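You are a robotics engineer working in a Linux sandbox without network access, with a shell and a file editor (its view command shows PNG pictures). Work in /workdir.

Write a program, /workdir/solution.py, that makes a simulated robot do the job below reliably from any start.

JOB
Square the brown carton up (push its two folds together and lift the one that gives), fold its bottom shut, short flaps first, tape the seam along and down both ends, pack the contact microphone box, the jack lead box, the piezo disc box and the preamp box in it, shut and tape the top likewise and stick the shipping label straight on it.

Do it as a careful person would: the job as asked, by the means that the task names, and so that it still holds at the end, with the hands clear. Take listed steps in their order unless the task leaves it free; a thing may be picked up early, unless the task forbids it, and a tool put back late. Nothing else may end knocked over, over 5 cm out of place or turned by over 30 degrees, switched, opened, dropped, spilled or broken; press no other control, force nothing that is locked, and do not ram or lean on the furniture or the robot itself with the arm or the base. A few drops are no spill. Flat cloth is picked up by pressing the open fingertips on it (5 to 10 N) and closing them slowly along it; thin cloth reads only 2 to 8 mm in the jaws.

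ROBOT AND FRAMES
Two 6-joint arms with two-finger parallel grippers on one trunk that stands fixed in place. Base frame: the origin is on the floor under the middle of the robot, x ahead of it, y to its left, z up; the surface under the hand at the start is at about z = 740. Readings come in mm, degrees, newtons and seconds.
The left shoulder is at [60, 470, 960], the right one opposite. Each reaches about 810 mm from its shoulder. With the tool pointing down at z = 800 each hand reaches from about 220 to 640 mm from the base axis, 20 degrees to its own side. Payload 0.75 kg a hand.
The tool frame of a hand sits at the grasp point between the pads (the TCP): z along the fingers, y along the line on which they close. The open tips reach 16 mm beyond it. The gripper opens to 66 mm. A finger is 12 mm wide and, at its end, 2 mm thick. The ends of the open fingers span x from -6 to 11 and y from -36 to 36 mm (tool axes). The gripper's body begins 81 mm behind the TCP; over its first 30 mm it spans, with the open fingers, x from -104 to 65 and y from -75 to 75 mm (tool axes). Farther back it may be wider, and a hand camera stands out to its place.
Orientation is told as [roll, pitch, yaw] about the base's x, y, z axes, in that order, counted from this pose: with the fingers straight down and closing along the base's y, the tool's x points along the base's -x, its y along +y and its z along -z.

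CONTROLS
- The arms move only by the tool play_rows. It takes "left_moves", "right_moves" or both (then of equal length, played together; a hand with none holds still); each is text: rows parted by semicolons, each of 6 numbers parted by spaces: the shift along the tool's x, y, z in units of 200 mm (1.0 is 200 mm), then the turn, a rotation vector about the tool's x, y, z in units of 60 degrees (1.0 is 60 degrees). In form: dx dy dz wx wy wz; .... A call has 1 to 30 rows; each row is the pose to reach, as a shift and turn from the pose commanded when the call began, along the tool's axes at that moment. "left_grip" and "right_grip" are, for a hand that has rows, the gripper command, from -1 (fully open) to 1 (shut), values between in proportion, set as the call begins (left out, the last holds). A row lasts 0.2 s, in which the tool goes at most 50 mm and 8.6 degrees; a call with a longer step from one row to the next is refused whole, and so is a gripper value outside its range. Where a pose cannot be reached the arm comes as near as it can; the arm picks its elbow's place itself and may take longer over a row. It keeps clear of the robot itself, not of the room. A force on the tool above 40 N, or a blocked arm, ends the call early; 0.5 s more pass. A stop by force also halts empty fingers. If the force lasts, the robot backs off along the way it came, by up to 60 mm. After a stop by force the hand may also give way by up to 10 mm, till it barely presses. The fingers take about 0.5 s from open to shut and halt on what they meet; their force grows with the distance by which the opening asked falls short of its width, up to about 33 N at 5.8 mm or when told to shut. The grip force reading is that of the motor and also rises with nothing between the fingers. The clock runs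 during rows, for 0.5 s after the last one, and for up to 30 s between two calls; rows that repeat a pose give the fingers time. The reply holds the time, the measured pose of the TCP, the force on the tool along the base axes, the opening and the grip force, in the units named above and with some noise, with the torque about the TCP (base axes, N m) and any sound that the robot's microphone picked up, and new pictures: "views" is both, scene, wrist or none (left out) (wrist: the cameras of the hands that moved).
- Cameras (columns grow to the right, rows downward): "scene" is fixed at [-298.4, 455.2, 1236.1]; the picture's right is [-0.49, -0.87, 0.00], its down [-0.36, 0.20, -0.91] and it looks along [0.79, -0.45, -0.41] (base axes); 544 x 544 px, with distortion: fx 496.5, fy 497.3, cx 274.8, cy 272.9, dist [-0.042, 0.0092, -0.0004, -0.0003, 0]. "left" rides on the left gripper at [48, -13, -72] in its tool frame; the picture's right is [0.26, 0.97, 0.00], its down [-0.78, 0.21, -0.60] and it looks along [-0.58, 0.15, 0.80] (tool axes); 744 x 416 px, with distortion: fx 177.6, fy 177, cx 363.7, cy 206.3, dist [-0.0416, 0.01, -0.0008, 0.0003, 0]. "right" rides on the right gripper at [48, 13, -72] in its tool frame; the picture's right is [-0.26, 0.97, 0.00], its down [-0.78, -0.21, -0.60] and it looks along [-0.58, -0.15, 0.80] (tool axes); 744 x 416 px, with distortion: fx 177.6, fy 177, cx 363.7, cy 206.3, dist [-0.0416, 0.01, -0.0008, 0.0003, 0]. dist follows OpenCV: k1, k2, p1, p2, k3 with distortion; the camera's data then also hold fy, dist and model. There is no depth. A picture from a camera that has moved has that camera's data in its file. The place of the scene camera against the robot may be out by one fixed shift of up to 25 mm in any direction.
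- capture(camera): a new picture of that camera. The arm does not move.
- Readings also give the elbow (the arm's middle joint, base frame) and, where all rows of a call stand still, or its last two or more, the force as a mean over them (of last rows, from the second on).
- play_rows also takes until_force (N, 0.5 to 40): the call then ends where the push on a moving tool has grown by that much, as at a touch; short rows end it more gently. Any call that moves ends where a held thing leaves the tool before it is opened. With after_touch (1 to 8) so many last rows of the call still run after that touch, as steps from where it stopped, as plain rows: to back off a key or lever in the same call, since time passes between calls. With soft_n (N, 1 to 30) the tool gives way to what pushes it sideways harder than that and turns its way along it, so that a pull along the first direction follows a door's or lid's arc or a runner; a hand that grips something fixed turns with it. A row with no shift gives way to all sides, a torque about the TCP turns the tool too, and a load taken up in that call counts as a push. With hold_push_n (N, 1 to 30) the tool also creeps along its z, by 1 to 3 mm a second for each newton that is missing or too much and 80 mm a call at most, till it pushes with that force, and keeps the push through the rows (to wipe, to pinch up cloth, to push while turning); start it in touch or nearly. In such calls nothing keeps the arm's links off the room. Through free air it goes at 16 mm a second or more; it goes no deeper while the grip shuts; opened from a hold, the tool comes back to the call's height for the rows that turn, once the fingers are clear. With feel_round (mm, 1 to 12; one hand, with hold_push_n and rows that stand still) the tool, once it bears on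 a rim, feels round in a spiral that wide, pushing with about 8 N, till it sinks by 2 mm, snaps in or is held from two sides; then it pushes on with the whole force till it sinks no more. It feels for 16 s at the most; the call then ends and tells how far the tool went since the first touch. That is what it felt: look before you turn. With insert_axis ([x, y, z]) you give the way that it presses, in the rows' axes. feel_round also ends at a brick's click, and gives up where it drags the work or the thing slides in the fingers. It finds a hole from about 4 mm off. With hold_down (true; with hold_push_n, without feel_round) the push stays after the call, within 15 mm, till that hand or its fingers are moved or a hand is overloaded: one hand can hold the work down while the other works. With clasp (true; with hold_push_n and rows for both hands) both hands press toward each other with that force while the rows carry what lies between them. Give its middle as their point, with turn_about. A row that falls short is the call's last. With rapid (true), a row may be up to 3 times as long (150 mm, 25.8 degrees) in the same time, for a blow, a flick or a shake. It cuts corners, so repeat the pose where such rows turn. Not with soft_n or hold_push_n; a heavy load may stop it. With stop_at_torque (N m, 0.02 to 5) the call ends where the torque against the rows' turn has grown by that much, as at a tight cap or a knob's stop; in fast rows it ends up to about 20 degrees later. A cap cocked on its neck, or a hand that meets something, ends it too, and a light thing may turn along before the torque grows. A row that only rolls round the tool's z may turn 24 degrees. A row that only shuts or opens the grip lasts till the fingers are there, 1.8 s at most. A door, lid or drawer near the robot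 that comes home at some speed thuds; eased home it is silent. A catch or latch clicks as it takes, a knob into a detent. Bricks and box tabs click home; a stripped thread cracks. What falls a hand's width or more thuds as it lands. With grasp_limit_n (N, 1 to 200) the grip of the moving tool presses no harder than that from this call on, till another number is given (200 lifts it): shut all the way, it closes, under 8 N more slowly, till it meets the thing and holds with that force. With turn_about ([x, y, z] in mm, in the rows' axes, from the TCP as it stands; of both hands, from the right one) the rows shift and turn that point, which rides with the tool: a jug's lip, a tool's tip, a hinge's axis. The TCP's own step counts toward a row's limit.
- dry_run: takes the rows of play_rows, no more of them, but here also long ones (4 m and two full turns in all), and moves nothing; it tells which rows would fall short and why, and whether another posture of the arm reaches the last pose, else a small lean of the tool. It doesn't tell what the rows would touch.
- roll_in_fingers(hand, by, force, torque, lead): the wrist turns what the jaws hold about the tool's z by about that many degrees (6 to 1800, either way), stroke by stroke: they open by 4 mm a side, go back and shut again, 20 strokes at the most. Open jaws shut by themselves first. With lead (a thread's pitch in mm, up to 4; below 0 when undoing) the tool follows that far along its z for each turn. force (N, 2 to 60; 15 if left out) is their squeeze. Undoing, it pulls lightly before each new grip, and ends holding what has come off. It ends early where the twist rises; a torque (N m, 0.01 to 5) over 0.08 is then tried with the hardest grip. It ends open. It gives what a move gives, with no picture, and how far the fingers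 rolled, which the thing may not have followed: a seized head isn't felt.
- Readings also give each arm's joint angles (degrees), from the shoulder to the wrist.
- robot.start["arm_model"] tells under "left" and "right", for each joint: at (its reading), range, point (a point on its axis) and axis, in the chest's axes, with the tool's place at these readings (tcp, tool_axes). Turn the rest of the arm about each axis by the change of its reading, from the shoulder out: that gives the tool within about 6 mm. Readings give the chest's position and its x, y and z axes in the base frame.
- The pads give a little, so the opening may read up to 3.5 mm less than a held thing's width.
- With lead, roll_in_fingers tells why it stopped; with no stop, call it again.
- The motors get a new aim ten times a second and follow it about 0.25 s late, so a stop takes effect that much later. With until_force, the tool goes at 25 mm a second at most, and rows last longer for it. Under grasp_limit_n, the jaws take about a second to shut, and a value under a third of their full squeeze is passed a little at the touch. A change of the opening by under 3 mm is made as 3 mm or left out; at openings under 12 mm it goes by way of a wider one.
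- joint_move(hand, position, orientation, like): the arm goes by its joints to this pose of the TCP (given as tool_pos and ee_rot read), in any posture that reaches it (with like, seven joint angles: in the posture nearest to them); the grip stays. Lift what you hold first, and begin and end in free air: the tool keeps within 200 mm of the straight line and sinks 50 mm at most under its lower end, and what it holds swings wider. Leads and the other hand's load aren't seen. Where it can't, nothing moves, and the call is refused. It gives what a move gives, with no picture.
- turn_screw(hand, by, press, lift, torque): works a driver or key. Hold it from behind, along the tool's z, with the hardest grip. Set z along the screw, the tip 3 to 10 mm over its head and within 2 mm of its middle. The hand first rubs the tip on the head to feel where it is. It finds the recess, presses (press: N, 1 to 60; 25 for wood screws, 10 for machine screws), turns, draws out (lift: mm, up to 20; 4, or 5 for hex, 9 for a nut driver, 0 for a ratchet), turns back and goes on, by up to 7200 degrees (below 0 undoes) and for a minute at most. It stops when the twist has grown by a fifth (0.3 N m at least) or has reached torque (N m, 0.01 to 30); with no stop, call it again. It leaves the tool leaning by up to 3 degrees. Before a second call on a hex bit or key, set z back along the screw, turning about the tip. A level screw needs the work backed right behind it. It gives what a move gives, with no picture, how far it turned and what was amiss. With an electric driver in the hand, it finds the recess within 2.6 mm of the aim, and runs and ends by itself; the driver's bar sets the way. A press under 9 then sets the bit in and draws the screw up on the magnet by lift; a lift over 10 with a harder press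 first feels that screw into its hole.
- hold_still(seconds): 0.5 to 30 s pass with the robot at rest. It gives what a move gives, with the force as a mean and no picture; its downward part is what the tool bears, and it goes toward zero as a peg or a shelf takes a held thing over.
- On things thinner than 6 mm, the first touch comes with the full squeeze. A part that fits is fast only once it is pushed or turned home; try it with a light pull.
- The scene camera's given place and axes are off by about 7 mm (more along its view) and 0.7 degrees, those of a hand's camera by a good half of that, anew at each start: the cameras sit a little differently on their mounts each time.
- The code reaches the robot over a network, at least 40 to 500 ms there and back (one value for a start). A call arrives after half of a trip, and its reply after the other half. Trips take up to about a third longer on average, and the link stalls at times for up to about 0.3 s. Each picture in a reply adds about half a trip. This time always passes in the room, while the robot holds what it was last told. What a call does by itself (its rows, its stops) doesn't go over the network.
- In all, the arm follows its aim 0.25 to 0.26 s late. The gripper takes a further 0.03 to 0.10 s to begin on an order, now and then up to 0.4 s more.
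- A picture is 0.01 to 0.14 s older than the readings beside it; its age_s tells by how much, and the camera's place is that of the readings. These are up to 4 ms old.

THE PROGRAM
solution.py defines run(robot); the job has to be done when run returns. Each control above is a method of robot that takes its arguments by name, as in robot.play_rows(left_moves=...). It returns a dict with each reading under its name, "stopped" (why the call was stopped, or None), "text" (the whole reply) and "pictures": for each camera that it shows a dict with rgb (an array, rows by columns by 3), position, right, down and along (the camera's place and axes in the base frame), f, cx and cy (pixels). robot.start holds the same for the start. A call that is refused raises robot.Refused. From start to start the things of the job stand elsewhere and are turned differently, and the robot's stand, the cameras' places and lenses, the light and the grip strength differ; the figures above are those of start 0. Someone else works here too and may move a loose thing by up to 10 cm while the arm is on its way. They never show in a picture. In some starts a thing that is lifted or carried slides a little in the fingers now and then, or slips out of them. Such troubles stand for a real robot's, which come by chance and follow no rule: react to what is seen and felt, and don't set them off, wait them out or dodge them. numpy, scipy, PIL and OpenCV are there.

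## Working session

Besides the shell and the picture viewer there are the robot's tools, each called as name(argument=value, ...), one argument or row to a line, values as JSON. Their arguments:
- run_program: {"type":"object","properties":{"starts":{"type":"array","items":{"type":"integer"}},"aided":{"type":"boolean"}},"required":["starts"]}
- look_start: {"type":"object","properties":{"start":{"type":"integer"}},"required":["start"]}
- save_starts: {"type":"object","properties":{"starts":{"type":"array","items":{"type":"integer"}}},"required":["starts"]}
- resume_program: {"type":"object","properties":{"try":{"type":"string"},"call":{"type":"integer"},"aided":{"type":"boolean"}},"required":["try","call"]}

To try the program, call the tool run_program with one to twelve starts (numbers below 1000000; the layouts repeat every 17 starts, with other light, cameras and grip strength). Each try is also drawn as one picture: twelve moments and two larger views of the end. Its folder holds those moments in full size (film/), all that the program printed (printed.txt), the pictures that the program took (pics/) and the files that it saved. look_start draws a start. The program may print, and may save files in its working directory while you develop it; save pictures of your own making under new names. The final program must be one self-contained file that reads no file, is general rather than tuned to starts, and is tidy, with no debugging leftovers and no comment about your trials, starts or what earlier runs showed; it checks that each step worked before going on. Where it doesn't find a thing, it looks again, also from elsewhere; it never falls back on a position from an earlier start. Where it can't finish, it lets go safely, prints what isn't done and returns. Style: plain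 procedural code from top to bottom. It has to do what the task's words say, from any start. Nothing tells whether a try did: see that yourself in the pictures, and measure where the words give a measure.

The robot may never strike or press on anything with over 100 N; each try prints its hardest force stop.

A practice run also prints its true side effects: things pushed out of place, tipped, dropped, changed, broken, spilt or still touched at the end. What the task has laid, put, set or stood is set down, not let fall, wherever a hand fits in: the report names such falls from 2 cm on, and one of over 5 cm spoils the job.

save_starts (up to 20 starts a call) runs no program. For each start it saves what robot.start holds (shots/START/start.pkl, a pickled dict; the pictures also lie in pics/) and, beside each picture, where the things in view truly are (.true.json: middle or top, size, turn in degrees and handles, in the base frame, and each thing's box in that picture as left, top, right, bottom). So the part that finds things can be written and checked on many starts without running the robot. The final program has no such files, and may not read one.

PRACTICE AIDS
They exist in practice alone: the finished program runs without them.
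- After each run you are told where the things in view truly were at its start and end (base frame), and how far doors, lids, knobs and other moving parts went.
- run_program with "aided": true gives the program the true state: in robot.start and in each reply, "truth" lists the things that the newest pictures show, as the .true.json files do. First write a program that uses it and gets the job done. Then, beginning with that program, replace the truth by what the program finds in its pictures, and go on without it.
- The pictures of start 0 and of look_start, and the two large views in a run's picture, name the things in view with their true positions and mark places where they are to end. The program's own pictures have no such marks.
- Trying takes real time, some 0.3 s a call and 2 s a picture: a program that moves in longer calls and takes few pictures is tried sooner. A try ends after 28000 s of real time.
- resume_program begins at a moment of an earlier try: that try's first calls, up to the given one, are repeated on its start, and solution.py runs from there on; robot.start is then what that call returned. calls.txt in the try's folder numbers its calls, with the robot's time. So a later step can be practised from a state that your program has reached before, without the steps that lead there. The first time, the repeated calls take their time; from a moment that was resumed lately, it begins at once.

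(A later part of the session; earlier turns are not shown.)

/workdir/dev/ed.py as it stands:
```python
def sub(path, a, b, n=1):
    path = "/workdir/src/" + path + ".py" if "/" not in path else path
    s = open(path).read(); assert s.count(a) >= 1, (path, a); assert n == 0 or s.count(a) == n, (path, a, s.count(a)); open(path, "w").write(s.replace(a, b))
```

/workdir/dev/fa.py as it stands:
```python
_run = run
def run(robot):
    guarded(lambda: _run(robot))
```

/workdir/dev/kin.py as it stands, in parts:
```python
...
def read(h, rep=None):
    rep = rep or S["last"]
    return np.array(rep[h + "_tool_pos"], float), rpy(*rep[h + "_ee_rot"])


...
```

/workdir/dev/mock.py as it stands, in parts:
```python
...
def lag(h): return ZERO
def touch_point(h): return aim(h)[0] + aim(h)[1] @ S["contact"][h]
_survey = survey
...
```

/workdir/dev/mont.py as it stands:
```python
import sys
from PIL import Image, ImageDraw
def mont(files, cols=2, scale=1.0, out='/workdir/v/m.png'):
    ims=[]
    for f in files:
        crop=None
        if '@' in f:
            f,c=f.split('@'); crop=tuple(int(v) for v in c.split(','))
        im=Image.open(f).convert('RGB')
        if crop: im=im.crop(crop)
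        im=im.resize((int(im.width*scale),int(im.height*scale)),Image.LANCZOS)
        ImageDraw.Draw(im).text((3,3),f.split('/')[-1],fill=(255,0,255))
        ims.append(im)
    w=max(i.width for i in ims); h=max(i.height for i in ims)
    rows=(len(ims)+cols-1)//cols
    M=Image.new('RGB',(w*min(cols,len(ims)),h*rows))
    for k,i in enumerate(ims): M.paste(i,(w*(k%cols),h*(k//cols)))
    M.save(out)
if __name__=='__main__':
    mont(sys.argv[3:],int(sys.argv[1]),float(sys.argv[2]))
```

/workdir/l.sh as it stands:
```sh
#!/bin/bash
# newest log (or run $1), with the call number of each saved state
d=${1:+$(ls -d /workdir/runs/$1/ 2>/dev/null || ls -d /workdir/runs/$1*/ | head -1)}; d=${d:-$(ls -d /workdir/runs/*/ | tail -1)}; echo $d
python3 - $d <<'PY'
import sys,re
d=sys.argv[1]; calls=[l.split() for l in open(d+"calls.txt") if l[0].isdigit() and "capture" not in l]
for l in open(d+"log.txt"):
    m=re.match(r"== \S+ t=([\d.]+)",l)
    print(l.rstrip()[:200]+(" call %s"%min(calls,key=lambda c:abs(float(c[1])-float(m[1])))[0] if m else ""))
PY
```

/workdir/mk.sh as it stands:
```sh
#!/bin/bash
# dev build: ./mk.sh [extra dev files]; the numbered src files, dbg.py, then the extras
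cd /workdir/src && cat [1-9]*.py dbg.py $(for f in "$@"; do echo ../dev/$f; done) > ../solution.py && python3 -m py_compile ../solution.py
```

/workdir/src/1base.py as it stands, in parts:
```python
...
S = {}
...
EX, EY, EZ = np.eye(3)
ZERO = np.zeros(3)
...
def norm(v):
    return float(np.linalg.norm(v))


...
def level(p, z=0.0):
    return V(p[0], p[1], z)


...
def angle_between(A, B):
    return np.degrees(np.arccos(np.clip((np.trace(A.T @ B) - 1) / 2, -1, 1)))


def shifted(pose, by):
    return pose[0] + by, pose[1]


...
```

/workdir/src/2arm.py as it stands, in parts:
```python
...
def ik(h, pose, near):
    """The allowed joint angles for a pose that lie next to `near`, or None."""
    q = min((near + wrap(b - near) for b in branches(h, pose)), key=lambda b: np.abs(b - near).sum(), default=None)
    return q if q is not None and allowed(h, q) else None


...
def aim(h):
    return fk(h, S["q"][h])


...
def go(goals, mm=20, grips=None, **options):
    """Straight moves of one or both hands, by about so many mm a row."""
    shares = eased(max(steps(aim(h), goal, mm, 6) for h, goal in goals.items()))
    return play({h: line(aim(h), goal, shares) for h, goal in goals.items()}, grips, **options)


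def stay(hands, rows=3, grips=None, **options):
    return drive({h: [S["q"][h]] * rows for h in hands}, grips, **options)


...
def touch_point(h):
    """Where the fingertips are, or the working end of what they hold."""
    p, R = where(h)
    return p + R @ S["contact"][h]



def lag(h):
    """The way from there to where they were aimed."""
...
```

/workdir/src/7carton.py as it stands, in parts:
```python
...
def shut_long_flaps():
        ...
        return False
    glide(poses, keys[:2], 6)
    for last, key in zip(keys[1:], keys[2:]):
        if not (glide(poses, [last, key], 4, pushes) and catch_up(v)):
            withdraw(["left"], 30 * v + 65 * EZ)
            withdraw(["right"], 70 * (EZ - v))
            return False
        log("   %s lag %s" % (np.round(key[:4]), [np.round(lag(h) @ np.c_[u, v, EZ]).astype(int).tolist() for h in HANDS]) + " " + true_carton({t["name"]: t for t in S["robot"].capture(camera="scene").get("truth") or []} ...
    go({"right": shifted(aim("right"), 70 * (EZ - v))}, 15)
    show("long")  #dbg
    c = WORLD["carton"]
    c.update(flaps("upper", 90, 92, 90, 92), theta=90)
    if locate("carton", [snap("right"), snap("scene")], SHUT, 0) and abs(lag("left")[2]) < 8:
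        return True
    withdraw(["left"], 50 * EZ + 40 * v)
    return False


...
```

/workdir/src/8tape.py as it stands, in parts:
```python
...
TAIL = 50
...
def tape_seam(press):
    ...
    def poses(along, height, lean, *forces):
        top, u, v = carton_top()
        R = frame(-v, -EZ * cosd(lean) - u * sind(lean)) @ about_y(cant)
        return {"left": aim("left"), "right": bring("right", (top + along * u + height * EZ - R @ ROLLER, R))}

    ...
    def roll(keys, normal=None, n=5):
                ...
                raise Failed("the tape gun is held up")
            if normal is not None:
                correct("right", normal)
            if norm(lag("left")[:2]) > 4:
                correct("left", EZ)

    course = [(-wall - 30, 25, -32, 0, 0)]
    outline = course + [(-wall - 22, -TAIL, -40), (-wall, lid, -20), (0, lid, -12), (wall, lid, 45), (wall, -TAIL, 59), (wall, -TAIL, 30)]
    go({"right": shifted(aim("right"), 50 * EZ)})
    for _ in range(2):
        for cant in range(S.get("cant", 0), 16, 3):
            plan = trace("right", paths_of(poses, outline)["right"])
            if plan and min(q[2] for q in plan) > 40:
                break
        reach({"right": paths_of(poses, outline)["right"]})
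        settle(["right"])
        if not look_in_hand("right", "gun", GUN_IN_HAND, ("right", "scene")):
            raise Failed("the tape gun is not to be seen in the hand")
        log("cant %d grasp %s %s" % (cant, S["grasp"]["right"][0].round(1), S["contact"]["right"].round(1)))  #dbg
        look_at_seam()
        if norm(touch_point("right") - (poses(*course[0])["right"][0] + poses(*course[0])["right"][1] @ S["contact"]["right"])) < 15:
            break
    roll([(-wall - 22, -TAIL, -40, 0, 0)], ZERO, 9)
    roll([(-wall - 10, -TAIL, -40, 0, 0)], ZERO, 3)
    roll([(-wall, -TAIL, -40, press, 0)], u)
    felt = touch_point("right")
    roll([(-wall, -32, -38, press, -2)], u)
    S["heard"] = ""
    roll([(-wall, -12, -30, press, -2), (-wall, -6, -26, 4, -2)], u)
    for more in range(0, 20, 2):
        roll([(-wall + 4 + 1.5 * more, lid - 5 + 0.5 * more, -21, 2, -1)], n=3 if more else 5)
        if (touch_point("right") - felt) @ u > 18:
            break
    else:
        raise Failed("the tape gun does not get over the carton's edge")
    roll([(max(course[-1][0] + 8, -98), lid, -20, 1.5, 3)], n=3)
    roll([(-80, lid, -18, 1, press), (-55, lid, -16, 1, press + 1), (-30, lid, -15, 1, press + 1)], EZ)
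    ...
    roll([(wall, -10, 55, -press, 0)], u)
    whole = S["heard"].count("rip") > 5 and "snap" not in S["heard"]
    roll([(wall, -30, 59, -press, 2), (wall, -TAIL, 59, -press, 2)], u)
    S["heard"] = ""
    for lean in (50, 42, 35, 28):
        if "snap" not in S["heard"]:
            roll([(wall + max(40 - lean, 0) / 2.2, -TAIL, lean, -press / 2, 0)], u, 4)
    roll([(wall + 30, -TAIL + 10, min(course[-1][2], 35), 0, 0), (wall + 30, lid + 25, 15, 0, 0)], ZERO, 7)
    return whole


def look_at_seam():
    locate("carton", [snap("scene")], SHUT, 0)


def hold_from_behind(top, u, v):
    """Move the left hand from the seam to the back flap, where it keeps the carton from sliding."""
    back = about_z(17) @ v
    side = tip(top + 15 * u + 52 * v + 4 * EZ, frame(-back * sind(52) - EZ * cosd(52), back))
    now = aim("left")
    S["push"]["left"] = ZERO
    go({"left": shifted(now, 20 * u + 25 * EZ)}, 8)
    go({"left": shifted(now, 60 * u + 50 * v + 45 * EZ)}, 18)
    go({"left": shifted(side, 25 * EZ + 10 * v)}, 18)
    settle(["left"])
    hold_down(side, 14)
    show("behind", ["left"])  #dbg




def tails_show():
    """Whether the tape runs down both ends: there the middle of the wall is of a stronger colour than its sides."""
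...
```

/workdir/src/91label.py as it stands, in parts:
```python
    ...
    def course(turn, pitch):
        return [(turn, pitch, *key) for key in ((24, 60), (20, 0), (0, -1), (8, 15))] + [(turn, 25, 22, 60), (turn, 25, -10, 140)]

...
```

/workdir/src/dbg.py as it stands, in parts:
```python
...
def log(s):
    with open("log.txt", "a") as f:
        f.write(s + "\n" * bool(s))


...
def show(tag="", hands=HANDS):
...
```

resume_program(
  try="078_start1",
  call=147,
  aided=true,
)

```text
start 1: the program ran to its end; ended at 473 s after 117 calls; force stops 0; side effects: none; picture: runs/082_start1/film.png
truly, at the start (base frame, mm): brown carton middle [475.0, 35.0, 742.0], turned -90.0 degrees; contact microphone box middle [589.0, 403.0, 766.0], turned 26.0 degrees; brown carton inside top [432.0, 35.0, 818.0], turned -90.0 degrees; jack lead box middle [510.0, 260.0, 765.0], turned 84.0 degrees; piezo disc box middle [629.0, 251.0, 760.0], turned -130.0 degrees; preamp box middle [358.0, 365.0, 766.0], turned 18.0 degrees; shipping label middle [500.0, -476.0, 815.0], turned -92.0 degrees; order board middle [466.0, 313.0, 744.0], turned -99.0 degrees; brown carton back bottom flap middle [388.0, -115.0, 751.0], turned to 0.0 degrees (shut 90.0, open 0.0); brown carton front bottom flap middle [388.0, 35.0, 742.0], turned to 0.0 degrees (shut 90.0, open 0.0); brown carton left bottom flap middle [392.0, 65.0, 748.0], turned to 0.0 degrees (shut 90.0, open 0.0); brown carton back wall middle [475.0, -115.0, 751.0], turned to 178.0 degrees (shut 90.0, open 0.0); brown carton left wall middle [475.0, 65.0, 748.0], turned to 2.0 degrees (shut 90.0, open 0.0); brown carton left top flap middle [557.0, 65.0, 748.0], turned to 0.0 degrees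 (shut 90.0, open 0.0); brown carton back top flap middle [561.0, -115.0, 751.0], turned to 0.0 degrees (shut 90.0, open 0.0); brown carton front top flap middle [561.0, 35.0, 742.0], turned to 0.0 degrees (shut 90.0, open 0.0)
truly, at the end (base frame, mm): brown carton middle [348.0, -92.0, 864.0], turned -35.0 degrees; contact microphone box middle [589.0, 403.0, 766.0], turned 26.0 degrees; brown carton inside top [392.0, -29.0, 906.0], turned -35.0 degrees; jack lead box middle [510.0, 260.0, 765.0], turned 84.0 degrees; piezo disc box middle [629.0, 251.0, 760.0], turned -130.0 degrees; preamp box middle [358.0, 365.0, 766.0], turned 18.0 degrees; shipping label middle [500.0, -476.0, 815.0], turned -92.0 degrees; brown carton left bottom flap middle [335.0, 12.0, 908.0], turned to 90.6 degrees (shut 90.0, open 0.0); brown carton left wall middle [304.0, 34.0, 864.0], turned to 91.2 degrees (shut 90.0, open 0.0); brown carton right bottom flap middle [446.0, -69.0, 908.0], turned to 90.6 degrees (shut 90.0, open 0.0); brown carton right wall middle [478.0, -90.0, 864.0], turned to 91.2 degrees (shut 90.0, open 0.0); brown carton back bottom flap middle [412.0, 4.0, 912.0], turned to 90.4 degrees (shut 90.0, open 0.0); brown carton front bottom flap middle [370.0, -61.0, 912.0], turned to 90.3 degrees (shut 90.0, open 0.0); brown carton back wall middle [434.0, 35.0, 864.0], turned to 88.8 degrees (shut 90.0, open 0.0); brown carton left top flap middle [303.0, 34.0, 782.0], turned to -1.2 degrees (shut 90.0, open 0.0); brown carton right top flap middle [477.0, -90.0, 782.0], turned to 1.1 degrees (shut 90.0, open 0.0)
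truly, parts that move: brown carton back bottom flap turns from 90 (shut) to 0 (open) degrees: 0 at the start, 0 to 90.4 on the way, 90.4 at the end; brown carton front bottom flap turns from 90 (shut) to 0 (open) degrees: 0 at the start, 0 to 90.4 on the way, 90.3 at the end; brown carton left bottom flap turns from 90 (shut) to 0 (open) degrees: 0 at the start, 0 to 90.6 on the way, 90.6 at the end; brown carton back wall turns from 90 (shut) to 0 (open) degrees: 178 at the start, 88 to 178 on the way, 88.8 at the end; brown carton left wall turns from 90 (shut) to 0 (open) degrees: 2 at the start, 2 to 92 on the way, 91.2 at the end; brown carton left top flap turns from 90 (shut) to 0 (open) degrees: 0 at the start, -1.3 to 0 on the way, -1.2 at the end; brown carton back top flap turns from 90 (shut) to 0 (open) degrees: 0 at the start, 0 to 9.2 on the way, 2 at the end; brown carton front top flap turns from 90 (shut) to 0 (open) degrees: 0 at the start, 0 to 0.7 on the way, 0.7 at the end
```

```bash
cd /workdir && ./l.sh | cut -c1-170
```

```text
/workdir/runs/082_start1/
loaded 078_start1/state_shut.pkl 0.04
  see#2 gun 0.92 [433,-341,769] phi 10
  see#4 gun 0.86 [434,-341,768] phi 10 tilt 0 || err [-3, -5, -1] yaw 0 tilt 0
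gun t=333.3 | r [437,-340,761] off [0,0,-1] F [-3,-1,3] w 21.9
  see#6 gun 0.83 [1,0,1] phi 0 tilt 17 || err [-3, -5, 0] yaw -11 tilt 18
== gun t=340.2 call 163
  see#8 gun 0.72 [2,0,1] phi -1 tilt 99 || err [-3, -7, -2] yaw 54 tilt 99
cant 9 grasp [ 8.2 -0.1 -5.7] [127.8  34.5 137.1]
  see#9 carton 0.85 [392,-26,866] phi 145 th 92 93/92/91/92 || [396,-22,864] yaw -35 tilt 90 phi 145 th 92 b 90/90/90/90 t ?/-1/?/?
  -142 -50 -40 read [-141,-2,-53] F [-1,1,0] w 21.9 true [-141,5,-53] lean -39 tip -6 c [-2,7] L[3,-10,1]
  -130 -50 -40 read [-129,-1,-55] F [-14,13,-6] w 21.9 true [-129,7,-53] lean -40 tip -6 c [-2,7] L[3,-10,1]
  -120 -50 -40 read [-116,-4,-50] F [-18,12,-5] w 22.2 true [-125,4,-60] lean -35 tip -7 c [-1,8] L[2,-10,2]
  -120 -32 -38 read [-110,-1,-32] F [-8,1,-9] w 22.8 true [-125,7,-46] lean -31 tip -7 c [-1,6] L[2,-9,1] r
  -120 -12 -30 read [-109,1,-10] F [-14,10,-5] w 23.0 true [-123,8,-22] lean -23 tip -8 c [-1,5] L[2,-7,2]
  -120  -6 -26 read [-108,3,-2] F [-10,9,-4] w 23.0 true [-125,12,-15] lean -19 tip -8 c [-1,3] L[2,-5,1] r
  -116   9 -21 read [-111,3,12] F [-11,12,-1] w 22.0 true [-117,9,7] lean -17 tip -9 c [-1,-2] L[2,0,1]
  -114  10 -21 read [-111,2,11] F [-11,13,0] w 22.0 true [-116,10,7] lean -18 tip -9 c [0,-3] L[1,1,1]
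  -110  11 -21 read [-110,2,13] F [-12,12,0] w 22.0 true [-114,9,9] lean -18 tip -9 c [-1,-4] L[1,1,2]
  -108  12 -21 read [-99,4,15] F [-8,11,-2] w 21.9 true [-98,11,12] lean -19 tip -9 c [-1,-4] L[1,2,2]
  -104  13 -21 read [-94,3,15] F [-9,12,-1] w 21.9 true [-97,11,11] lean -19 tip -9 c [-1,-4] L[1,2,2]
   -96  14 -20 read [-89,1,14] F [-9,12,2] w 21.9 true [-90,7,12] lean -19 tip -8 c [0,-4] L[1,3,2]
   -80  14 -18 read [-78,-2,12] F [-7,9,6] w 21.9 true [-75,4,12] lean -18 tip -8 c [0,-5] L[1,4,1] r
   -55  14 -16 read [-53,-2,11] F [-6,8,6] w 21.9 true [-50,3,11] lean -16 tip -8 c [0,-5] L[1,4,1] r
   -30  14 -15 read [-30,-1,12] F [-6,8,7] w 21.9 true [-27,4,12] lean -15 tip -8 c [0,-6] L[1,4,2] r
behind t=397.2 | l [414,31,930] off [-3,0,2] F [1,-1,18] w 65.9
  see#10 carton 0.71 [386,-29,866] phi 144 th 92 93/92/91/92 || [390,-29,864] yaw -35 tilt 90 phi 145 th 91 b 90/91/90/91 t 1/-1/?/?
     5  14 -12 read [7,1,12] F [-3,7,7] w 21.9 true [12,5,13] lean -13 tip -8 c [-4,3] L[-2,1,-2] rr
    40  14  -5 read [41,0,13] F [-1,4,9] w 21.9 true [45,5,12] lean -6 tip -9 c [-4,3] L[-2,1,-2] r
    70  14  12 read [60,0,14] F [-2,-4,8] w 21.9 true [60,5,13] lean 15 tip -8 c [-3,7] L[-2,1,-2] r
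  see#11 carton 0.66 [389,-28,866] phi 144 th 91 93/92/91/92 || [393,-24,864] yaw -35 tilt 90 phi 145 th 91 b 90/91/90/91 t 5/-1/?/?
    92  14  28 read [83,1,13] F [-4,-7,2] w 21.9 true [80,5,13] lean 31 tip -7 c [-2,8] L[-2,1,-1] r
   108  13  40 read [103,-1,13] F [-7,-9,-3] w 21.9 true [106,2,11] lean 41 tip -6 c [-2,8] L[-2,1,-1] r
   118   4  48 read [120,-3,-7] F [-8,-9,-6] w 21.9 true [120,1,-8] lean 46 tip -6 c [-2,8] L[-2,1,-1]
  see#12 carton 0.71 [390,-26,866] phi 145 th 91 93/92/91/92 || [395,-22,864] yaw -35 tilt 90 phi 145 th 91 b 90/91/90/91 t 8/-1/?/?
   120 -10  55 read [107,-4,-16] F [-3,-9,-5] w 22.8 true [119,-2,-29] lean 49 tip -5 c [-2,7] L[-2,1,-1] r
   120 -30  59 read [108,0,-34] F [1,-3,-2] w 23.0 true [119,-1,-48] lean 53 tip -4 c [-2,7] L[-2,1,-1] r
   120 -50  59 read [108,-2,-53] F [6,1,-1] w 23.0 true [119,-5,-67] lean 54 tip -4 c [-2,7] L[-2,1,-2]
   120 -50  50 read [107,0,-47] F [11,12,-6] w 23.0 true [118,-2,-60] lean 46 tip -4 c [-2,7] L[-2,1,-1]
   120 -50  42 read [108,-2,-48] F [10,11,-5] w 23.0 true [122,-4,-60] lean 37 tip -6 c [-1,8] L[-2,1,-1]
   123 -50  35 read [114,-1,-49] F [10,12,-2] w 23.0 true [130,-3,-58] lean 30 tip -7 c [-1,8] L[-2,1,-1]
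   126 -50  28 read [120,0,-48] F [9,11,-2] w 23.0 true [136,-5,-56] lean 22 tip -6 c [-2,9] L[-2,1,-1]
   150 -40  28 read [159,0,-43] F [-8,-9,-6] w 22.2 true [166,-2,-48] lean 25 tip -7 c [-2,9] L[-2,1,-2]
   150  39  15 read [154,1,36] F [0,2,-9] w 22.0 true [161,0,33] lean 13 tip -7 c [-2,9] L[-1,1,-1] snap
== taped t=428.0 call 243
gun down t=447.0 | r [437,-342,761] off [0,-2,2] F [-7,-4,8] w 21.9
True
  see#15 carton 0.83 [388,-31,866] phi 145 th 92 96/92/83/92 || [391,-28,864] yaw -35 tilt 90 phi 145 th 91 b 90/91/90/91 t 2/-1/1/?
  see#18 carton 0.72* [387,-31,866] phi 143 th 92 96/92/83/92 || [391,-28,864] yaw -35 tilt 90 phi 145 th 91 b 90/91/90/91 t ?/-1/?/1
  tails [0.35 0.19]
True
```

```bash
cd /workdir && python3 dev/mont.py 1 0.8 runs/082_start1/ends.jpg runs/078_start1/ends.jpg
```

```text
(no output)
```

View /workdir/v/m.png

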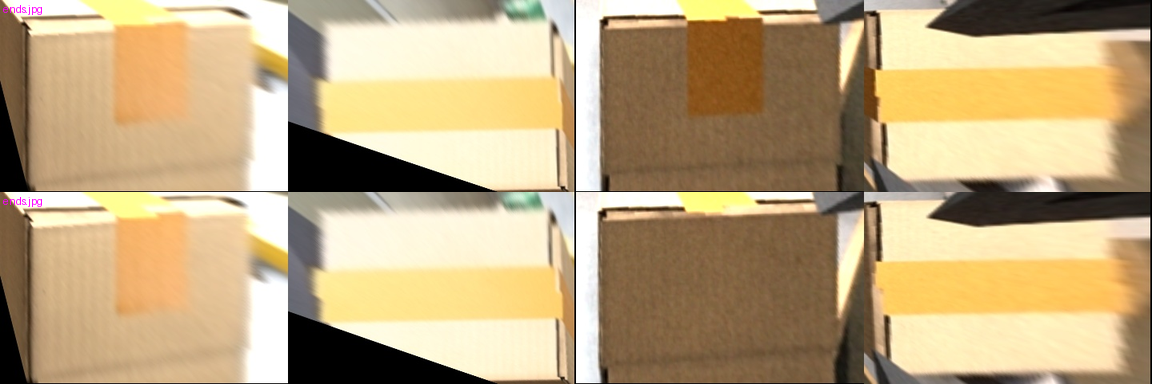

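```bash
cd /workdir && grep -B1 -h "snap" runs/07[3678]*/log.txt | grep -v "^--" | cut -c1-130 | head -24
```

```text
  -120 -52 -40 read [-118,-3,-51] F [-14,9,-8] w 21.9 true [-122,1,-54] lean -39 tip -1 c [-1,0] r
  -120 -32 -38 read [-112,-2,-31] F [-14,8,-10] w 22.6 true [-122,2,-41] lean -34 tip -1 c [0,0] snap, r
   120 -10  55 read [109,-2,-20] F [-5,-8,-2] w 22.2 true [119,2,-28] lean 49 tip -1 c [0,1] r
   120 -30  59 read [108,-1,-37] F [-5,-8,0] w 22.6 true [119,-3,-49] lean 53 tip 1 c [0,1] rsnap, r
   120 -52  59 read [107,-1,-54] F [7,0,0] w 22.6 true [119,-3,-66] lean 53 tip 1 c [0,1] snap, rsnap, r
   150 -42  28 read [159,-1,-45] F [-8,-9,-4] w 22.6 true [176,-6,-48] lean 20 tip 1 c [0,1] 
   150  39  15 read [155,0,38] F [5,7,-6] w 22.1 true [168,1,38] lean 10 tip -0 c [0,1] snap
   150 -40  28 read [156,-1,-39] F [-6,-9,-5] w 22.0 true [173,2,-44] lean 22 tip -1 c [0,10] 
   150  39  15 read [153,1,36] F [2,2,-7] w 22.0 true [167,5,35] lean 12 tip -1 c [0,10] snap
  see#56 carton 0.92 [400,-21,865] phi 146 th 93 91/92/90/92 || [400,-16,864] yaw -33 tilt 90 th 92 b 90/92/90/? t 4/-1/?/?
  -142 -50 -40 read [-144,-3,-50] F [0,-1,-1] w 21.8 true [-143,4,-50] lean -39 tip 0 c [4,3] snap
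   120 -50  42 read [107,-3,-49] F [9,11,-6] w 22.6 true [121,-3,-59] lean 37 tip 1 c [-1,15] 
   123 -50  35 read [111,-2,-48] F [8,11,-4] w 22.4 true [126,-2,-56] lean 30 tip 1 c [-1,16] snap
```

```bash
cd /workdir && for r in runs/04[2-6]* runs/06[4-6]* runs/07[1237]*; do echo "# $r"; cat $r/log.txt $r/printed.txt 2>/dev/null | grep "snap" | cut -c1-140 | head -5; done; grep -h -o "heard: [a-z, ]*" runs/*/log.txt runs/*/printed.txt | tr ',' '\n' | sed 's/heard: //; s/ //g' | sort | uniq -c; sed -n '/120 -10  55/,/150  39/p' runs/076_start3/log.txt | head -9 | cut -c1-120
```

```text
# runs/042_start2
# runs/043_start2
# runs/044_start2
   !! heard: snap
# runs/045_start2
# runs/046_start2
# runs/064_start0
    40  14  -5 read [60,-26,-53] F [-5,-1,-9] w 22.8 true [40,-53,-56] lean 0 tip 13 c [79,154] snap
# runs/065_start0
     lag read [-86,-2,13] F [-6,10,0] w 21.8 true [-88,2,13] lean -29 tip -0 c [2,1] snap, r
   150  39  15 read [122,-15,-119] F [-8,-9,-4] w 21.8 true [126,-16,-117] lean 52 tip 5 c [-4,-8] snap
# runs/066_start0
   123 -52  35 read [118,0,-51] F [11,11,-5] w 21.8 true [119,-2,-50] lean 35 tip 0 c [-4,5] snap
# runs/071_start0
  -120 -30 -38 read [-120,-1,-29] F [-12,9,-10] w 21.7 true [-124,4,-29] lean -37 tip -1 c [-1,0] snap, r
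   123 -52  35 read [119,-1,-50] F [11,9,-7] w 21.7 true [125,-1,-51] lean 33 tip 0 c [-1,1] snap
# runs/072_start0
# runs/073_start0
  -120 -32 -38 read [-112,-2,-31] F [-14,8,-10] w 22.6 true [-122,2,-41] lean -34 tip -1 c [0,0] snap, r
   120 -30  59 read [108,-1,-37] F [-5,-8,0] w 22.6 true [119,-3,-49] lean 53 tip 1 c [0,1] rsnap, r
   120 -52  59 read [107,-1,-54] F [7,0,0] w 22.6 true [119,-3,-66] lean 53 tip 1 c [0,1] snap, rsnap, r
   150  39  15 read [155,0,38] F [5,7,-6] w 22.1 true [168,1,38] lean 10 tip -0 c [0,1] snap
# runs/077_start3
   150  39  15 read [153,1,36] F [2,2,-7] w 22.0 true [167,5,35] lean 12 tip -1 c [0,10] snap
  -142 -50 -40 read [-144,-3,-50] F [0,-1,-1] w 21.8 true [-143,4,-50] lean -39 tip 0 c [4,3] snap
     18 rip
      1 snap
```

```bash
cd /workdir && python3 - <<'EOF'
exec(open("dev/ed.py").read())
sub("2arm", '''def touch_point(h):''', '''def relax(h):
    """Keep the hand's push, but aim it where it stands, so that it drags nothing aside."""
    q = ik(h, shifted(aim(h), -level(lag(h))), S["q"][h])
    S["q"][h], S["way"][h], S["trim"][h] = S["q"][h] if q is None else q, np.zeros(6), np.zeros(6)
    stay([h])


def touch_point(h):''')
sub("2arm", '''    return p + R @ S["contact"][h]



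''', '''    return p + R @ S["contact"][h]


''')
sub("7carton", '''    go({"right": shifted(aim("right"), 70 * (EZ - v))}, 15)
    show("long")''', '''    relax("left")
    go({"right": shifted(aim("right"), 70 * (EZ - v))}, 15)
    show("long")''')
s = open("src/8tape.py").read()
a, b = s.index('''    S["heard"] = ""
    for lean in (50'''), s.index("    return whole")
s = s[:a] + '''    roll([(wall, -TAIL, 46, -press / 2, 0), (wall + 2, -TAIL, 36, -press / 2, 0)], u)
    roll([(wall + 30, -TAIL + 10, 32, 0, 0), (wall + 30, lid + 25, 15, 0, 0)], ZERO, 7)
''' + s[b:]
s = s.replace('''    show("behind", ["left"])  #dbg




''', '''    show("behind", ["left"])  #dbg


''')
s = s.replace('''        log("cant %d grasp %s %s" % (cant, S["grasp"]["right"][0].round(1), S["contact"]["right"].round(1)))  #dbg
        look_at_seam()
        if norm(touch_point("right") - (poses(*course[0])["right"][0] + poses(*course[0])["right"][1] @ S["contact"]["right"])) < 15:
            break
    roll([(-wall - 22, -TAIL, -40, 0, 0)], ZERO, 9)
''', '''        log("cant %d grasp %s %s" % (cant, S["grasp"]["right"][0].round(1), S["contact"]["right"].round(1)))  #dbg
        if angle_between(poses(*course[0])["right"][1], aim("right")[1]) < 4:
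            break
    roll([(-wall - 22, -TAIL, -40, 0, 0)], ZERO, 9)
    look_at_seam()
''')
s = s.replace('''    go({"right": shifted(aim("right"), 50 * EZ)})
''', '''    go({"right": shifted(aim("right"), 50 * EZ)})
    look_at_seam()
''')
open("src/8tape.py", "w").write(s)
EOF
sed -n '/^def tape_seam/,/^def look_at_seam/p' src/8tape.py | head -60; ./mk.sh fa.py; python3 dev/mock.py 0 5 10 16; grep -i "fail" /tmp/mock/log.txt
```

```text
def tape_seam(press):
    """Roll the tape up the right end, along the seam and down the left end, and cut it there. The left hand holds the carton.

    Tells whether the tape was heard to run off in one piece.
    """
    top, u, v = carton_top()
    wall, lid = LONG / 2 + CARD + 12, CARD / 2 + 12

    def poses(along, height, lean, *forces):
        top, u, v = carton_top()
        R = frame(-v, -EZ * cosd(lean) - u * sind(lean)) @ about_y(cant)
        return {"left": aim("left"), "right": bring("right", (top + along * u + height * EZ - R @ ROLLER, R))}

    def pushes(along, height, lean, forward, down):
        return {"left": -(12 + press + min(abs(forward), 4) - down / 2) * EZ, "right": forward * u - down * EZ}

    def roll(keys, normal=None, n=5):
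        for key in keys:
            glide(poses, [course[-1], key], n, pushes)
            course.append(key)
            true_roller("%4.0f %3.0f %3.0f" % key[:3], *carton_top()[:2])  #dbg
            if norm(lag("right")) > 40 or not holds("right", 22):
                raise Failed("the tape gun is held up")
            if normal is not None:
                correct("right", normal)
            if norm(lag("left")[:2]) > 4:
                correct("left", EZ)

    course = [(-wall - 30, 25, -32, 0, 0)]
    outline = course + [(-wall - 22, -TAIL, -40), (-wall, lid, -20), (0, lid, -12), (wall, lid, 45), (wall, -TAIL, 59), (wall, -TAIL, 30)]
    go({"right": shifted(aim("right"), 50 * EZ)})
    look_at_seam()
    for _ in range(2):
        for cant in range(S.get("cant", 0), 16, 3):
            plan = trace("right", paths_of(poses, outline)["right"])
            if plan and min(q[2] for q in plan) > 40:
                break
        reach({"right": paths_of(poses, outline)["right"]})
        settle(["right"])
        if not look_in_hand("right", "gun", GUN_IN_HAND, ("right", "scene")):
            raise Failed("the tape gun is not to be seen in the hand")
        log("cant %d grasp %s %s" % (cant, S["grasp"]["right"][0].round(1), S["contact"]["right"].round(1)))  #dbg
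        if angle_between(poses(*course[0])["right"][1], aim("right")[1]) < 4:
            break
    roll([(-wall - 22, -TAIL, -40, 0, 0)], ZERO, 9)
    look_at_seam()
    roll([(-wall - 10, -TAIL, -40, 0, 0)], ZERO, 3)
    roll([(-wall, -TAIL, -40, press, 0)], u)
    felt = touch_point("right")
    roll([(-wall, -32, -38, press, -2)], u)
    S["heard"] = ""
    roll([(-wall, -12, -30, press, -2), (-wall, -6, -26, 4, -2)], u)
    for more in range(0, 20, 2):
        roll([(-wall + 4 + 1.5 * more, lid - 5 + 0.5 * more, -21, 2, -1)], n=3 if more else 5)
        if (touch_point("right") - felt) @ u > 18:
            break
    else:
        raise Failed("the tape gun does not get over the carton's edge")
    roll([(max(course[-1][0] + 8, -98), lid, -20, 1.5, 3)], n=3)
    roll([(-80, lid, -18, 1, press), (-55, lid, -16, 1, press + 1), (-30, lid, -15, 1, press + 1)], EZ)
The carton is packed, taped and labelled.
mock 0 ok: 365 calls, t=869, cpu 5.9
The carton is packed, taped and labelled.
mock 5 ok: 365 calls, t=881, cpu 6.2
The carton is packed, taped and labelled.
mock 10 ok: 366 calls, t=883, cpu 5.9
The carton is packed, taped and labelled.
mock 16 ok: 368 calls, t=876, cpu 6.1
```

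run_program(
  starts=[4,7,11,13],
  aided=true,
)

```text
start 4: the program ran to its end; ended at 1528 s after 974 calls; force stops 0; side effects: none; picture: runs/083_start4/film.png
truly, at the start (base frame, mm): brown carton middle [425.0, 85.0, 742.0], turned -90.0 degrees; contact microphone box middle [535.0, 446.0, 767.0], turned 92.0 degrees; brown carton inside top [382.0, 85.0, 818.0], turned -90.0 degrees; jack lead box middle [384.0, 455.0, 765.0], turned 76.0 degrees; piezo disc box middle [552.0, 274.0, 763.0], turned -151.0 degrees; preamp box middle [358.0, 351.0, 766.0], turned -29.0 degrees; shipping label middle [425.0, -417.0, 815.0], turned -87.0 degrees; brown carton back bottom flap middle [338.0, -65.0, 751.0], turned to 0.0 degrees (shut 90.0, open 0.0); order board middle [426.0, 363.0, 744.0], turned -93.0 degrees; brown carton front bottom flap middle [338.0, 85.0, 742.0], turned to 0.0 degrees (shut 90.0, open 0.0); brown carton back wall middle [425.0, -65.0, 751.0], turned to 178.0 degrees (shut 90.0, open 0.0); brown carton left bottom flap middle [342.0, 115.0, 748.0], turned to 0.0 degrees (shut 90.0, open 0.0); brown carton left wall middle [425.0, 115.0, 748.0], turned to 2.0 degrees (shut 90.0, open 0.0); brown carton back top flap middle [511.0, -65.0, 751.0], turned to 0.0 degrees (shut 90.0, open 0.0); brown carton front top flap middle [511.0, 85.0, 742.0], turned to 0.0 degrees (shut 90.0, open 0.0); brown carton left top flap middle [507.0, 115.0, 748.0], turned to 0.0 degrees (shut 90.0, open 0.0)
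truly, at the end (base frame, mm): brown carton middle [341.0, -98.0, 864.0], turned -38.0 degrees; contact microphone box middle [535.0, 446.0, 767.0], turned 92.0 degrees; brown carton inside top [388.0, -37.0, 906.0], turned -38.0 degrees; jack lead box middle [384.0, 455.0, 765.0], turned 76.0 degrees; piezo disc box middle [552.0, 274.0, 763.0], turned -151.0 degrees; preamp box middle [358.0, 351.0, 766.0], turned -29.0 degrees; shipping label middle [425.0, -417.0, 815.0], turned -87.0 degrees; label feeder middle [451.0, -415.0, 777.0], turned -87.0 degrees; order board middle [426.0, 363.0, 744.0], turned -93.0 degrees; brown carton front bottom flap middle [364.0, -68.0, 912.0], turned to 90.2 degrees (shut 90.0, open 0.0); red tape gun middle [457.0, -264.0, 769.0], turned 4.0 degrees; brown carton right wall middle [470.0, -101.0, 864.0], turned to 92.0 degrees (shut 90.0, open 0.0); brown carton front top flap middle [341.0, -98.0, 778.0], turned to 0.6 degrees (shut 90.0, open 0.0); brown carton left wall middle [301.0, 30.0, 864.0], turned to 92.0 degrees (shut 90.0, open 0.0); brown carton left bottom flap middle [332.0, 7.0, 908.0], turned to 90.0 degrees (shut 90.0, open 0.0); brown carton back wall middle [431.0, 27.0, 864.0], turned to 88.0 degrees (shut 90.0, open 0.0)
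truly, parts that move: brown carton back bottom flap turns from 90 (shut) to 0 (open) degrees: 0 at the start, -15.1 to 90.4 on the way, 90.3 at the end; brown carton front bottom flap turns from 90 (shut) to 0 (open) degrees: 0 at the start, -1.5 to 90.4 on the way, 90.2 at the end; brown carton back wall turns from 90 (shut) to 0 (open) degrees: 178 at the start, 45 to 178 on the way, 88 at the end; brown carton left bottom flap turns from 90 (shut) to 0 (open) degrees: 0 at the start, 0 to 151.1 on the way, 90 at the end; brown carton left wall turns from 90 (shut) to 0 (open) degrees: 2 at the start, 2 to 135 on the way, 92 at the end; brown carton back top flap turns from 90 (shut) to 0 (open) degrees: 0 at the start, -1.2 to 5.7 on the way, 0.5 at the end; brown carton front top flap turns from 90 (shut) to 0 (open) degrees: 0 at the start, -2.2 to 6.1 on the way, 0.6 at the end; brown carton left top flap turns from 90 (shut) to 0 (open) degrees: 0 at the start, -2 to 0 on the way, -1 at the end
Stopped, because the seam is not taped. Not done: shutting and taping the bottom; turning the carton over; packing the boxes; folding the top's short flaps; shutting and taping the top; sticking the label on.

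start 7: the program ran to its end; ended at 1287 s after 695 calls; force stops 1, the hardest at 40 N; side effects: none; picture: runs/083_start7/film.png
truly, at the start (base frame, mm): brown carton middle [474.0, 35.0, 742.0], turned -90.0 degrees; contact microphone box middle [598.0, 330.0, 767.0], turned -19.0 degrees; brown carton inside top [432.0, 35.0, 818.0], turned -90.0 degrees; jack lead box middle [465.0, 425.0, 763.0], turned -5.0 degrees; piezo disc box middle [575.0, 224.0, 761.0], turned 105.0 degrees; preamp box middle [399.0, 298.0, 766.0], turned 124.0 degrees; shipping label middle [481.0, -467.0, 815.0], turned -92.0 degrees; order board middle [490.0, 316.0, 744.0], turned -77.0 degrees; brown carton back bottom flap middle [388.0, -115.0, 751.0], turned to 0.0 degrees (shut 90.0, open 0.0); brown carton front bottom flap middle [388.0, 35.0, 742.0], turned to 0.0 degrees (shut 90.0, open 0.0); brown carton left bottom flap middle [392.0, 65.0, 748.0], turned to 0.0 degrees (shut 90.0, open 0.0); brown carton back wall middle [475.0, -115.0, 751.0], turned to 178.0 degrees (shut 90.0, open 0.0); brown carton left wall middle [474.0, 65.0, 748.0], turned to 2.0 degrees (shut 90.0, open 0.0); brown carton back top flap middle [561.0, -115.0, 751.0], turned to 0.0 degrees (shut 90.0, open 0.0); brown carton left top flap middle [557.0, 65.0, 748.0], turned to 0.0 degrees (shut 90.0, open 0.0); brown carton front top flap middle [561.0, 35.0, 742.0], turned to 0.0 degrees (shut 90.0, open 0.0)
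truly, at the end (base frame, mm): brown carton middle [435.0, 64.0, 790.0], turned -53.0 degrees; contact microphone box middle [417.0, 41.0, 764.0], turned -143.0 degrees; jack lead box middle [367.0, 19.0, 763.0], turned -140.0 degrees; piezo disc box middle [414.0, 37.0, 796.0], turned 127.0 degrees; preamp box middle [342.0, 30.0, 796.0], turned -70.0 degrees; shipping label middle [481.0, -467.0, 815.0], turned -92.0 degrees; order board middle [490.0, 316.0, 744.0], turned -77.0 degrees; red tape gun middle [505.0, -310.0, 769.0], turned 10.0 degrees; brown carton front top flap middle [452.0, 77.0, 869.0], turned to -35.1 degrees (shut 90.0, open 0.0); brown carton left top flap middle [329.0, 74.0, 832.0], turned to 93.5 degrees (shut 90.0, open 0.0); brown carton left wall middle [307.0, 105.0, 790.0], turned to 92.1 degrees (shut 90.0, open 0.0); label feeder middle [507.0, -468.0, 777.0], turned -92.0 degrees; brown carton back top flap middle [290.0, -39.0, 868.0], turned to -37.8 degrees (shut 90.0, open 0.0); brown carton right top flap middle [415.0, -34.0, 832.0], turned to 93.1 degrees (shut 90.0, open 0.0); brown carton right wall middle [436.0, -66.0, 790.0], turned to 92.1 degrees (shut 90.0, open 0.0); brown carton back wall middle [309.0, -25.0, 790.0], turned to 87.9 degrees (shut 90.0, open 0.0)
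truly, parts that move: brown carton back bottom flap turns from 90 (shut) to 0 (open) degrees: 0 at the start, -24.3 to 90.4 on the way, 90 at the end; brown carton front bottom flap turns from 90 (shut) to 0 (open) degrees: 0 at the start, -1.5 to 90.3 on the way, 90 at the end; brown carton left bottom flap turns from 90 (shut) to 0 (open) degrees: 0 at the start, -0.5 to 150.7 on the way, 89.7 at the end; brown carton back wall turns from 90 (shut) to 0 (open) degrees: 178 at the start, 45 to 178 on the way, 87.9 at the end; brown carton left wall turns from 90 (shut) to 0 (open) degrees: 2 at the start, 2 to 135 on the way, 92.1 at the end; brown carton back top flap turns from 90 (shut) to 0 (open) degrees: 0 at the start, -78.9 to 2.5 on the way, -37.8 at the end; brown carton left top flap turns from 90 (shut) to 0 (open) degrees: 0 at the start, -1.7 to 155.3 on the way, 93.5 at the end; brown carton front top flap turns from 90 (shut) to 0 (open) degrees: 0 at the start, -69.4 to 4.4 on the way, -35.1 at the end
the tape gun is held up
the tape gun is held up
Stopped, because an arm has no posture for the next step. Not done: shutting and taping the top; sticking the label on.

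start 11: the program ran to its end; ended at 210 s after 87 calls; force stops 0; side effects: none; picture: runs/083_start11/film.png
truly, at the start (base frame, mm): brown carton middle [425.0, -15.0, 742.0], turned -90.0 degrees; contact microphone box middle [569.0, 289.0, 767.0], turned 34.0 degrees; brown carton inside top [382.0, -15.0, 818.0], turned -90.0 degrees; jack lead box middle [399.0, 316.0, 765.0], turned -99.0 degrees; piezo disc box middle [532.0, 164.0, 763.0], turned 10.0 degrees; preamp box middle [399.0, 230.0, 766.0], turned -67.0 degrees; shipping label middle [428.0, -527.0, 815.0], turned -97.0 degrees; brown carton back bottom flap middle [338.0, -165.0, 751.0], turned to 0.0 degrees (shut 90.0, open 0.0); brown carton front bottom flap middle [338.0, -15.0, 742.0], turned to 0.0 degrees (shut 90.0, open 0.0); brown carton back wall middle [425.0, -165.0, 751.0], turned to 178.0 degrees (shut 90.0, open 0.0); brown carton left bottom flap middle [342.0, 15.0, 748.0], turned to 0.0 degrees (shut 90.0, open 0.0); brown carton left wall middle [424.0, 15.0, 748.0], turned to 2.0 degrees (shut 90.0, open 0.0); brown carton back top flap middle [511.0, -165.0, 751.0], turned to 0.0 degrees (shut 90.0, open 0.0); brown carton front top flap middle [511.0, -15.0, 742.0], turned to 0.0 degrees (shut 90.0, open 0.0); brown carton left top flap middle [507.0, 15.0, 748.0], turned to 0.0 degrees (shut 90.0, open 0.0); order board middle [452.0, 249.0, 744.0], turned -81.0 degrees
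truly, at the end (base frame, mm): brown carton middle [391.0, 25.0, 864.0], turned -94.0 degrees; contact microphone box middle [569.0, 289.0, 767.0], turned 34.0 degrees; brown carton inside top [468.0, 20.0, 906.0], turned -94.0 degrees; jack lead box middle [399.0, 316.0, 765.0], turned -99.0 degrees; piezo disc box middle [532.0, 164.0, 763.0], turned 10.0 degrees; preamp box middle [399.0, 230.0, 766.0], turned -67.0 degrees; shipping label middle [428.0, -527.0, 815.0], turned -97.0 degrees; brown carton right bottom flap middle [407.0, -152.0, 946.0], turned to -0.2 degrees (shut 90.0, open 0.0); brown carton right wall middle [407.0, -152.0, 864.0], turned to 21.4 degrees (shut 90.0, open 0.0); brown carton back bottom flap middle [446.0, -119.0, 950.0], turned to -8.2 degrees (shut 90.0, open 0.0); red tape gun middle [436.0, -365.0, 769.0], turned 10.0 degrees; brown carton back wall middle [441.0, -118.0, 864.0], turned to 158.6 degrees (shut 90.0, open 0.0); brown carton left bottom flap middle [425.0, 58.0, 946.0], turned to -0.0 degrees (shut 90.0, open 0.0); order board middle [452.0, 249.0, 744.0], turned -81.0 degrees; brown carton right top flap middle [408.0, -152.0, 782.0], turned to 1.3 degrees (shut 90.0, open 0.0); brown carton front bottom flap middle [391.0, 25.0, 950.0], turned to 0.2 degrees (shut 90.0, open 0.0)
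truly, parts that move: brown carton back bottom flap turns from 90 (shut) to 0 (open) degrees: 0 at the start, -22.5 to 0 on the way, -8.2 at the end; brown carton front bottom flap turns from 90 (shut) to 0 (open) degrees: 0 at the start, 0 to 0.2 on the way, 0.2 at the end; brown carton back wall turns from 90 (shut) to 0 (open) degrees: 178 at the start, 152.4 to 178 on the way, 158.6 at the end; brown carton left bottom flap turns from 90 (shut) to 0 (open) degrees: 0 at the start, 0 to 0 on the way, -0 at the end; brown carton left wall turns from 90 (shut) to 0 (open) degrees: 2 at the start, 2 to 27.6 on the way, 21.4 at the end; brown carton back top flap turns from 90 (shut) to 0 (open) degrees: 0 at the start, -1.3 to 0 on the way, -0.7 at the end; brown carton front top flap turns from 90 (shut) to 0 (open) degrees: 0 at the start, 0 to 1.9 on the way, 1.3 at the end; brown carton left top flap turns from 90 (shut) to 0 (open) degrees: 0 at the start, -1.4 to 0 on the way, -1.4 at the end
Stopped, because an arm has no posture for the next step. Not done: squaring it up; folding the bottom's short flaps; shutting and taping the bottom; turning the carton over; packing the boxes; folding the top's short flaps; shutting and taping the top; sticking the label on.

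start 13: the program ran to its end; ended at 916 s after 518 calls; force stops 1, the hardest at 40 N; side effects: none; picture: runs/083_start13/film.png
truly, at the start (base frame, mm): brown carton middle [424.0, 85.0, 742.0], turned -90.0 degrees; contact microphone box middle [609.0, 285.0, 767.0], turned 5.0 degrees; brown carton inside top [382.0, 85.0, 818.0], turned -90.0 degrees; jack lead box middle [379.0, 378.0, 765.0], turned 148.0 degrees; piezo disc box middle [323.0, 247.0, 763.0], turned 35.0 degrees; preamp box middle [450.0, 279.0, 766.0], turned 130.0 degrees; shipping label middle [400.0, -435.0, 815.0], turned -88.0 degrees; brown carton back bottom flap middle [338.0, -65.0, 751.0], turned to 0.0 degrees (shut 90.0, open 0.0); brown carton front bottom flap middle [338.0, 85.0, 742.0], turned to 0.0 degrees (shut 90.0, open 0.0); brown carton left bottom flap middle [342.0, 115.0, 748.0], turned to 0.0 degrees (shut 90.0, open 0.0); brown carton back wall middle [425.0, -65.0, 751.0], turned to 178.0 degrees (shut 90.0, open 0.0); brown carton left wall middle [424.0, 115.0, 748.0], turned to 2.0 degrees (shut 90.0, open 0.0); order board middle [464.0, 328.0, 744.0], turned -88.0 degrees; brown carton left top flap middle [507.0, 115.0, 748.0], turned to 0.0 degrees (shut 90.0, open 0.0); brown carton back top flap middle [511.0, -65.0, 751.0], turned to 0.0 degrees (shut 90.0, open 0.0); brown carton front top flap middle [511.0, 85.0, 742.0], turned to 0.0 degrees (shut 90.0, open 0.0)
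truly, at the end (base frame, mm): brown carton middle [458.0, 0.0, 790.0], turned -66.0 degrees; contact microphone box middle [609.0, 285.0, 767.0], turned 5.0 degrees; brown carton inside top [388.0, -31.0, 748.0], turned -66.0 degrees; jack lead box middle [379.0, 378.0, 765.0], turned 148.0 degrees; piezo disc box middle [323.0, 247.0, 763.0], turned 35.0 degrees; preamp box middle [450.0, 279.0, 766.0], turned 130.0 degrees; shipping label middle [400.0, -435.0, 815.0], turned -88.0 degrees; brown carton right top flap middle [432.0, -131.0, 872.0], turned to 0.9 degrees (shut 90.0, open 0.0); label feeder middle [426.0, -434.0, 777.0], turned -88.0 degrees; red tape gun middle [447.0, -252.0, 769.0], turned 5.0 degrees; order board middle [464.0, 328.0, 744.0], turned -88.0 degrees; brown carton left top flap middle [346.0, 65.0, 872.0], turned to -1.1 degrees (shut 90.0, open 0.0); brown carton back top flap middle [296.0, -78.0, 865.0], turned to -44.3 degrees (shut 90.0, open 0.0); brown carton right wall middle [432.0, -131.0, 790.0], turned to 87.6 degrees (shut 90.0, open 0.0); brown carton left wall middle [346.0, 64.0, 790.0], turned to 87.6 degrees (shut 90.0, open 0.0); brown carton back wall middle [320.0, -67.0, 790.0], turned to 92.4 degrees (shut 90.0, open 0.0)
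truly, parts that move: brown carton back bottom flap turns from 90 (shut) to 0 (open) degrees: 0 at the start, -22.8 to 90.4 on the way, 90.2 at the end; brown carton front bottom flap turns from 90 (shut) to 0 (open) degrees: 0 at the start, -0.9 to 90.4 on the way, 90.2 at the end; brown carton left bottom flap turns from 90 (shut) to 0 (open) degrees: 0 at the start, 0 to 152.5 on the way, 89.9 at the end; brown carton back wall turns from 90 (shut) to 0 (open) degrees: 178 at the start, 45 to 178 on the way, 92.4 at the end; brown carton left wall turns from 90 (shut) to 0 (open) degrees: 2 at the start, 2 to 135 on the way, 87.6 at the end; brown carton left top flap turns from 90 (shut) to 0 (open) degrees: 0 at the start, -1.4 to 0 on the way, -1.1 at the end; brown carton back top flap turns from 90 (shut) to 0 (open) degrees: 0 at the start, -77.6 to 3.2 on the way, -44.3 at the end; brown carton front top flap turns from 90 (shut) to 0 (open) degrees: 0 at the start, -62 to 6.1 on the way, -30.5 at the end
the tape gun is not to be seen in the hand
the tape gun is not to be seen in the hand
Stopped, because the long flaps are in the way. Not done: turning the carton over; packing the boxes; folding the top's short flaps; shutting and taping the top; sticking the label on.
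```

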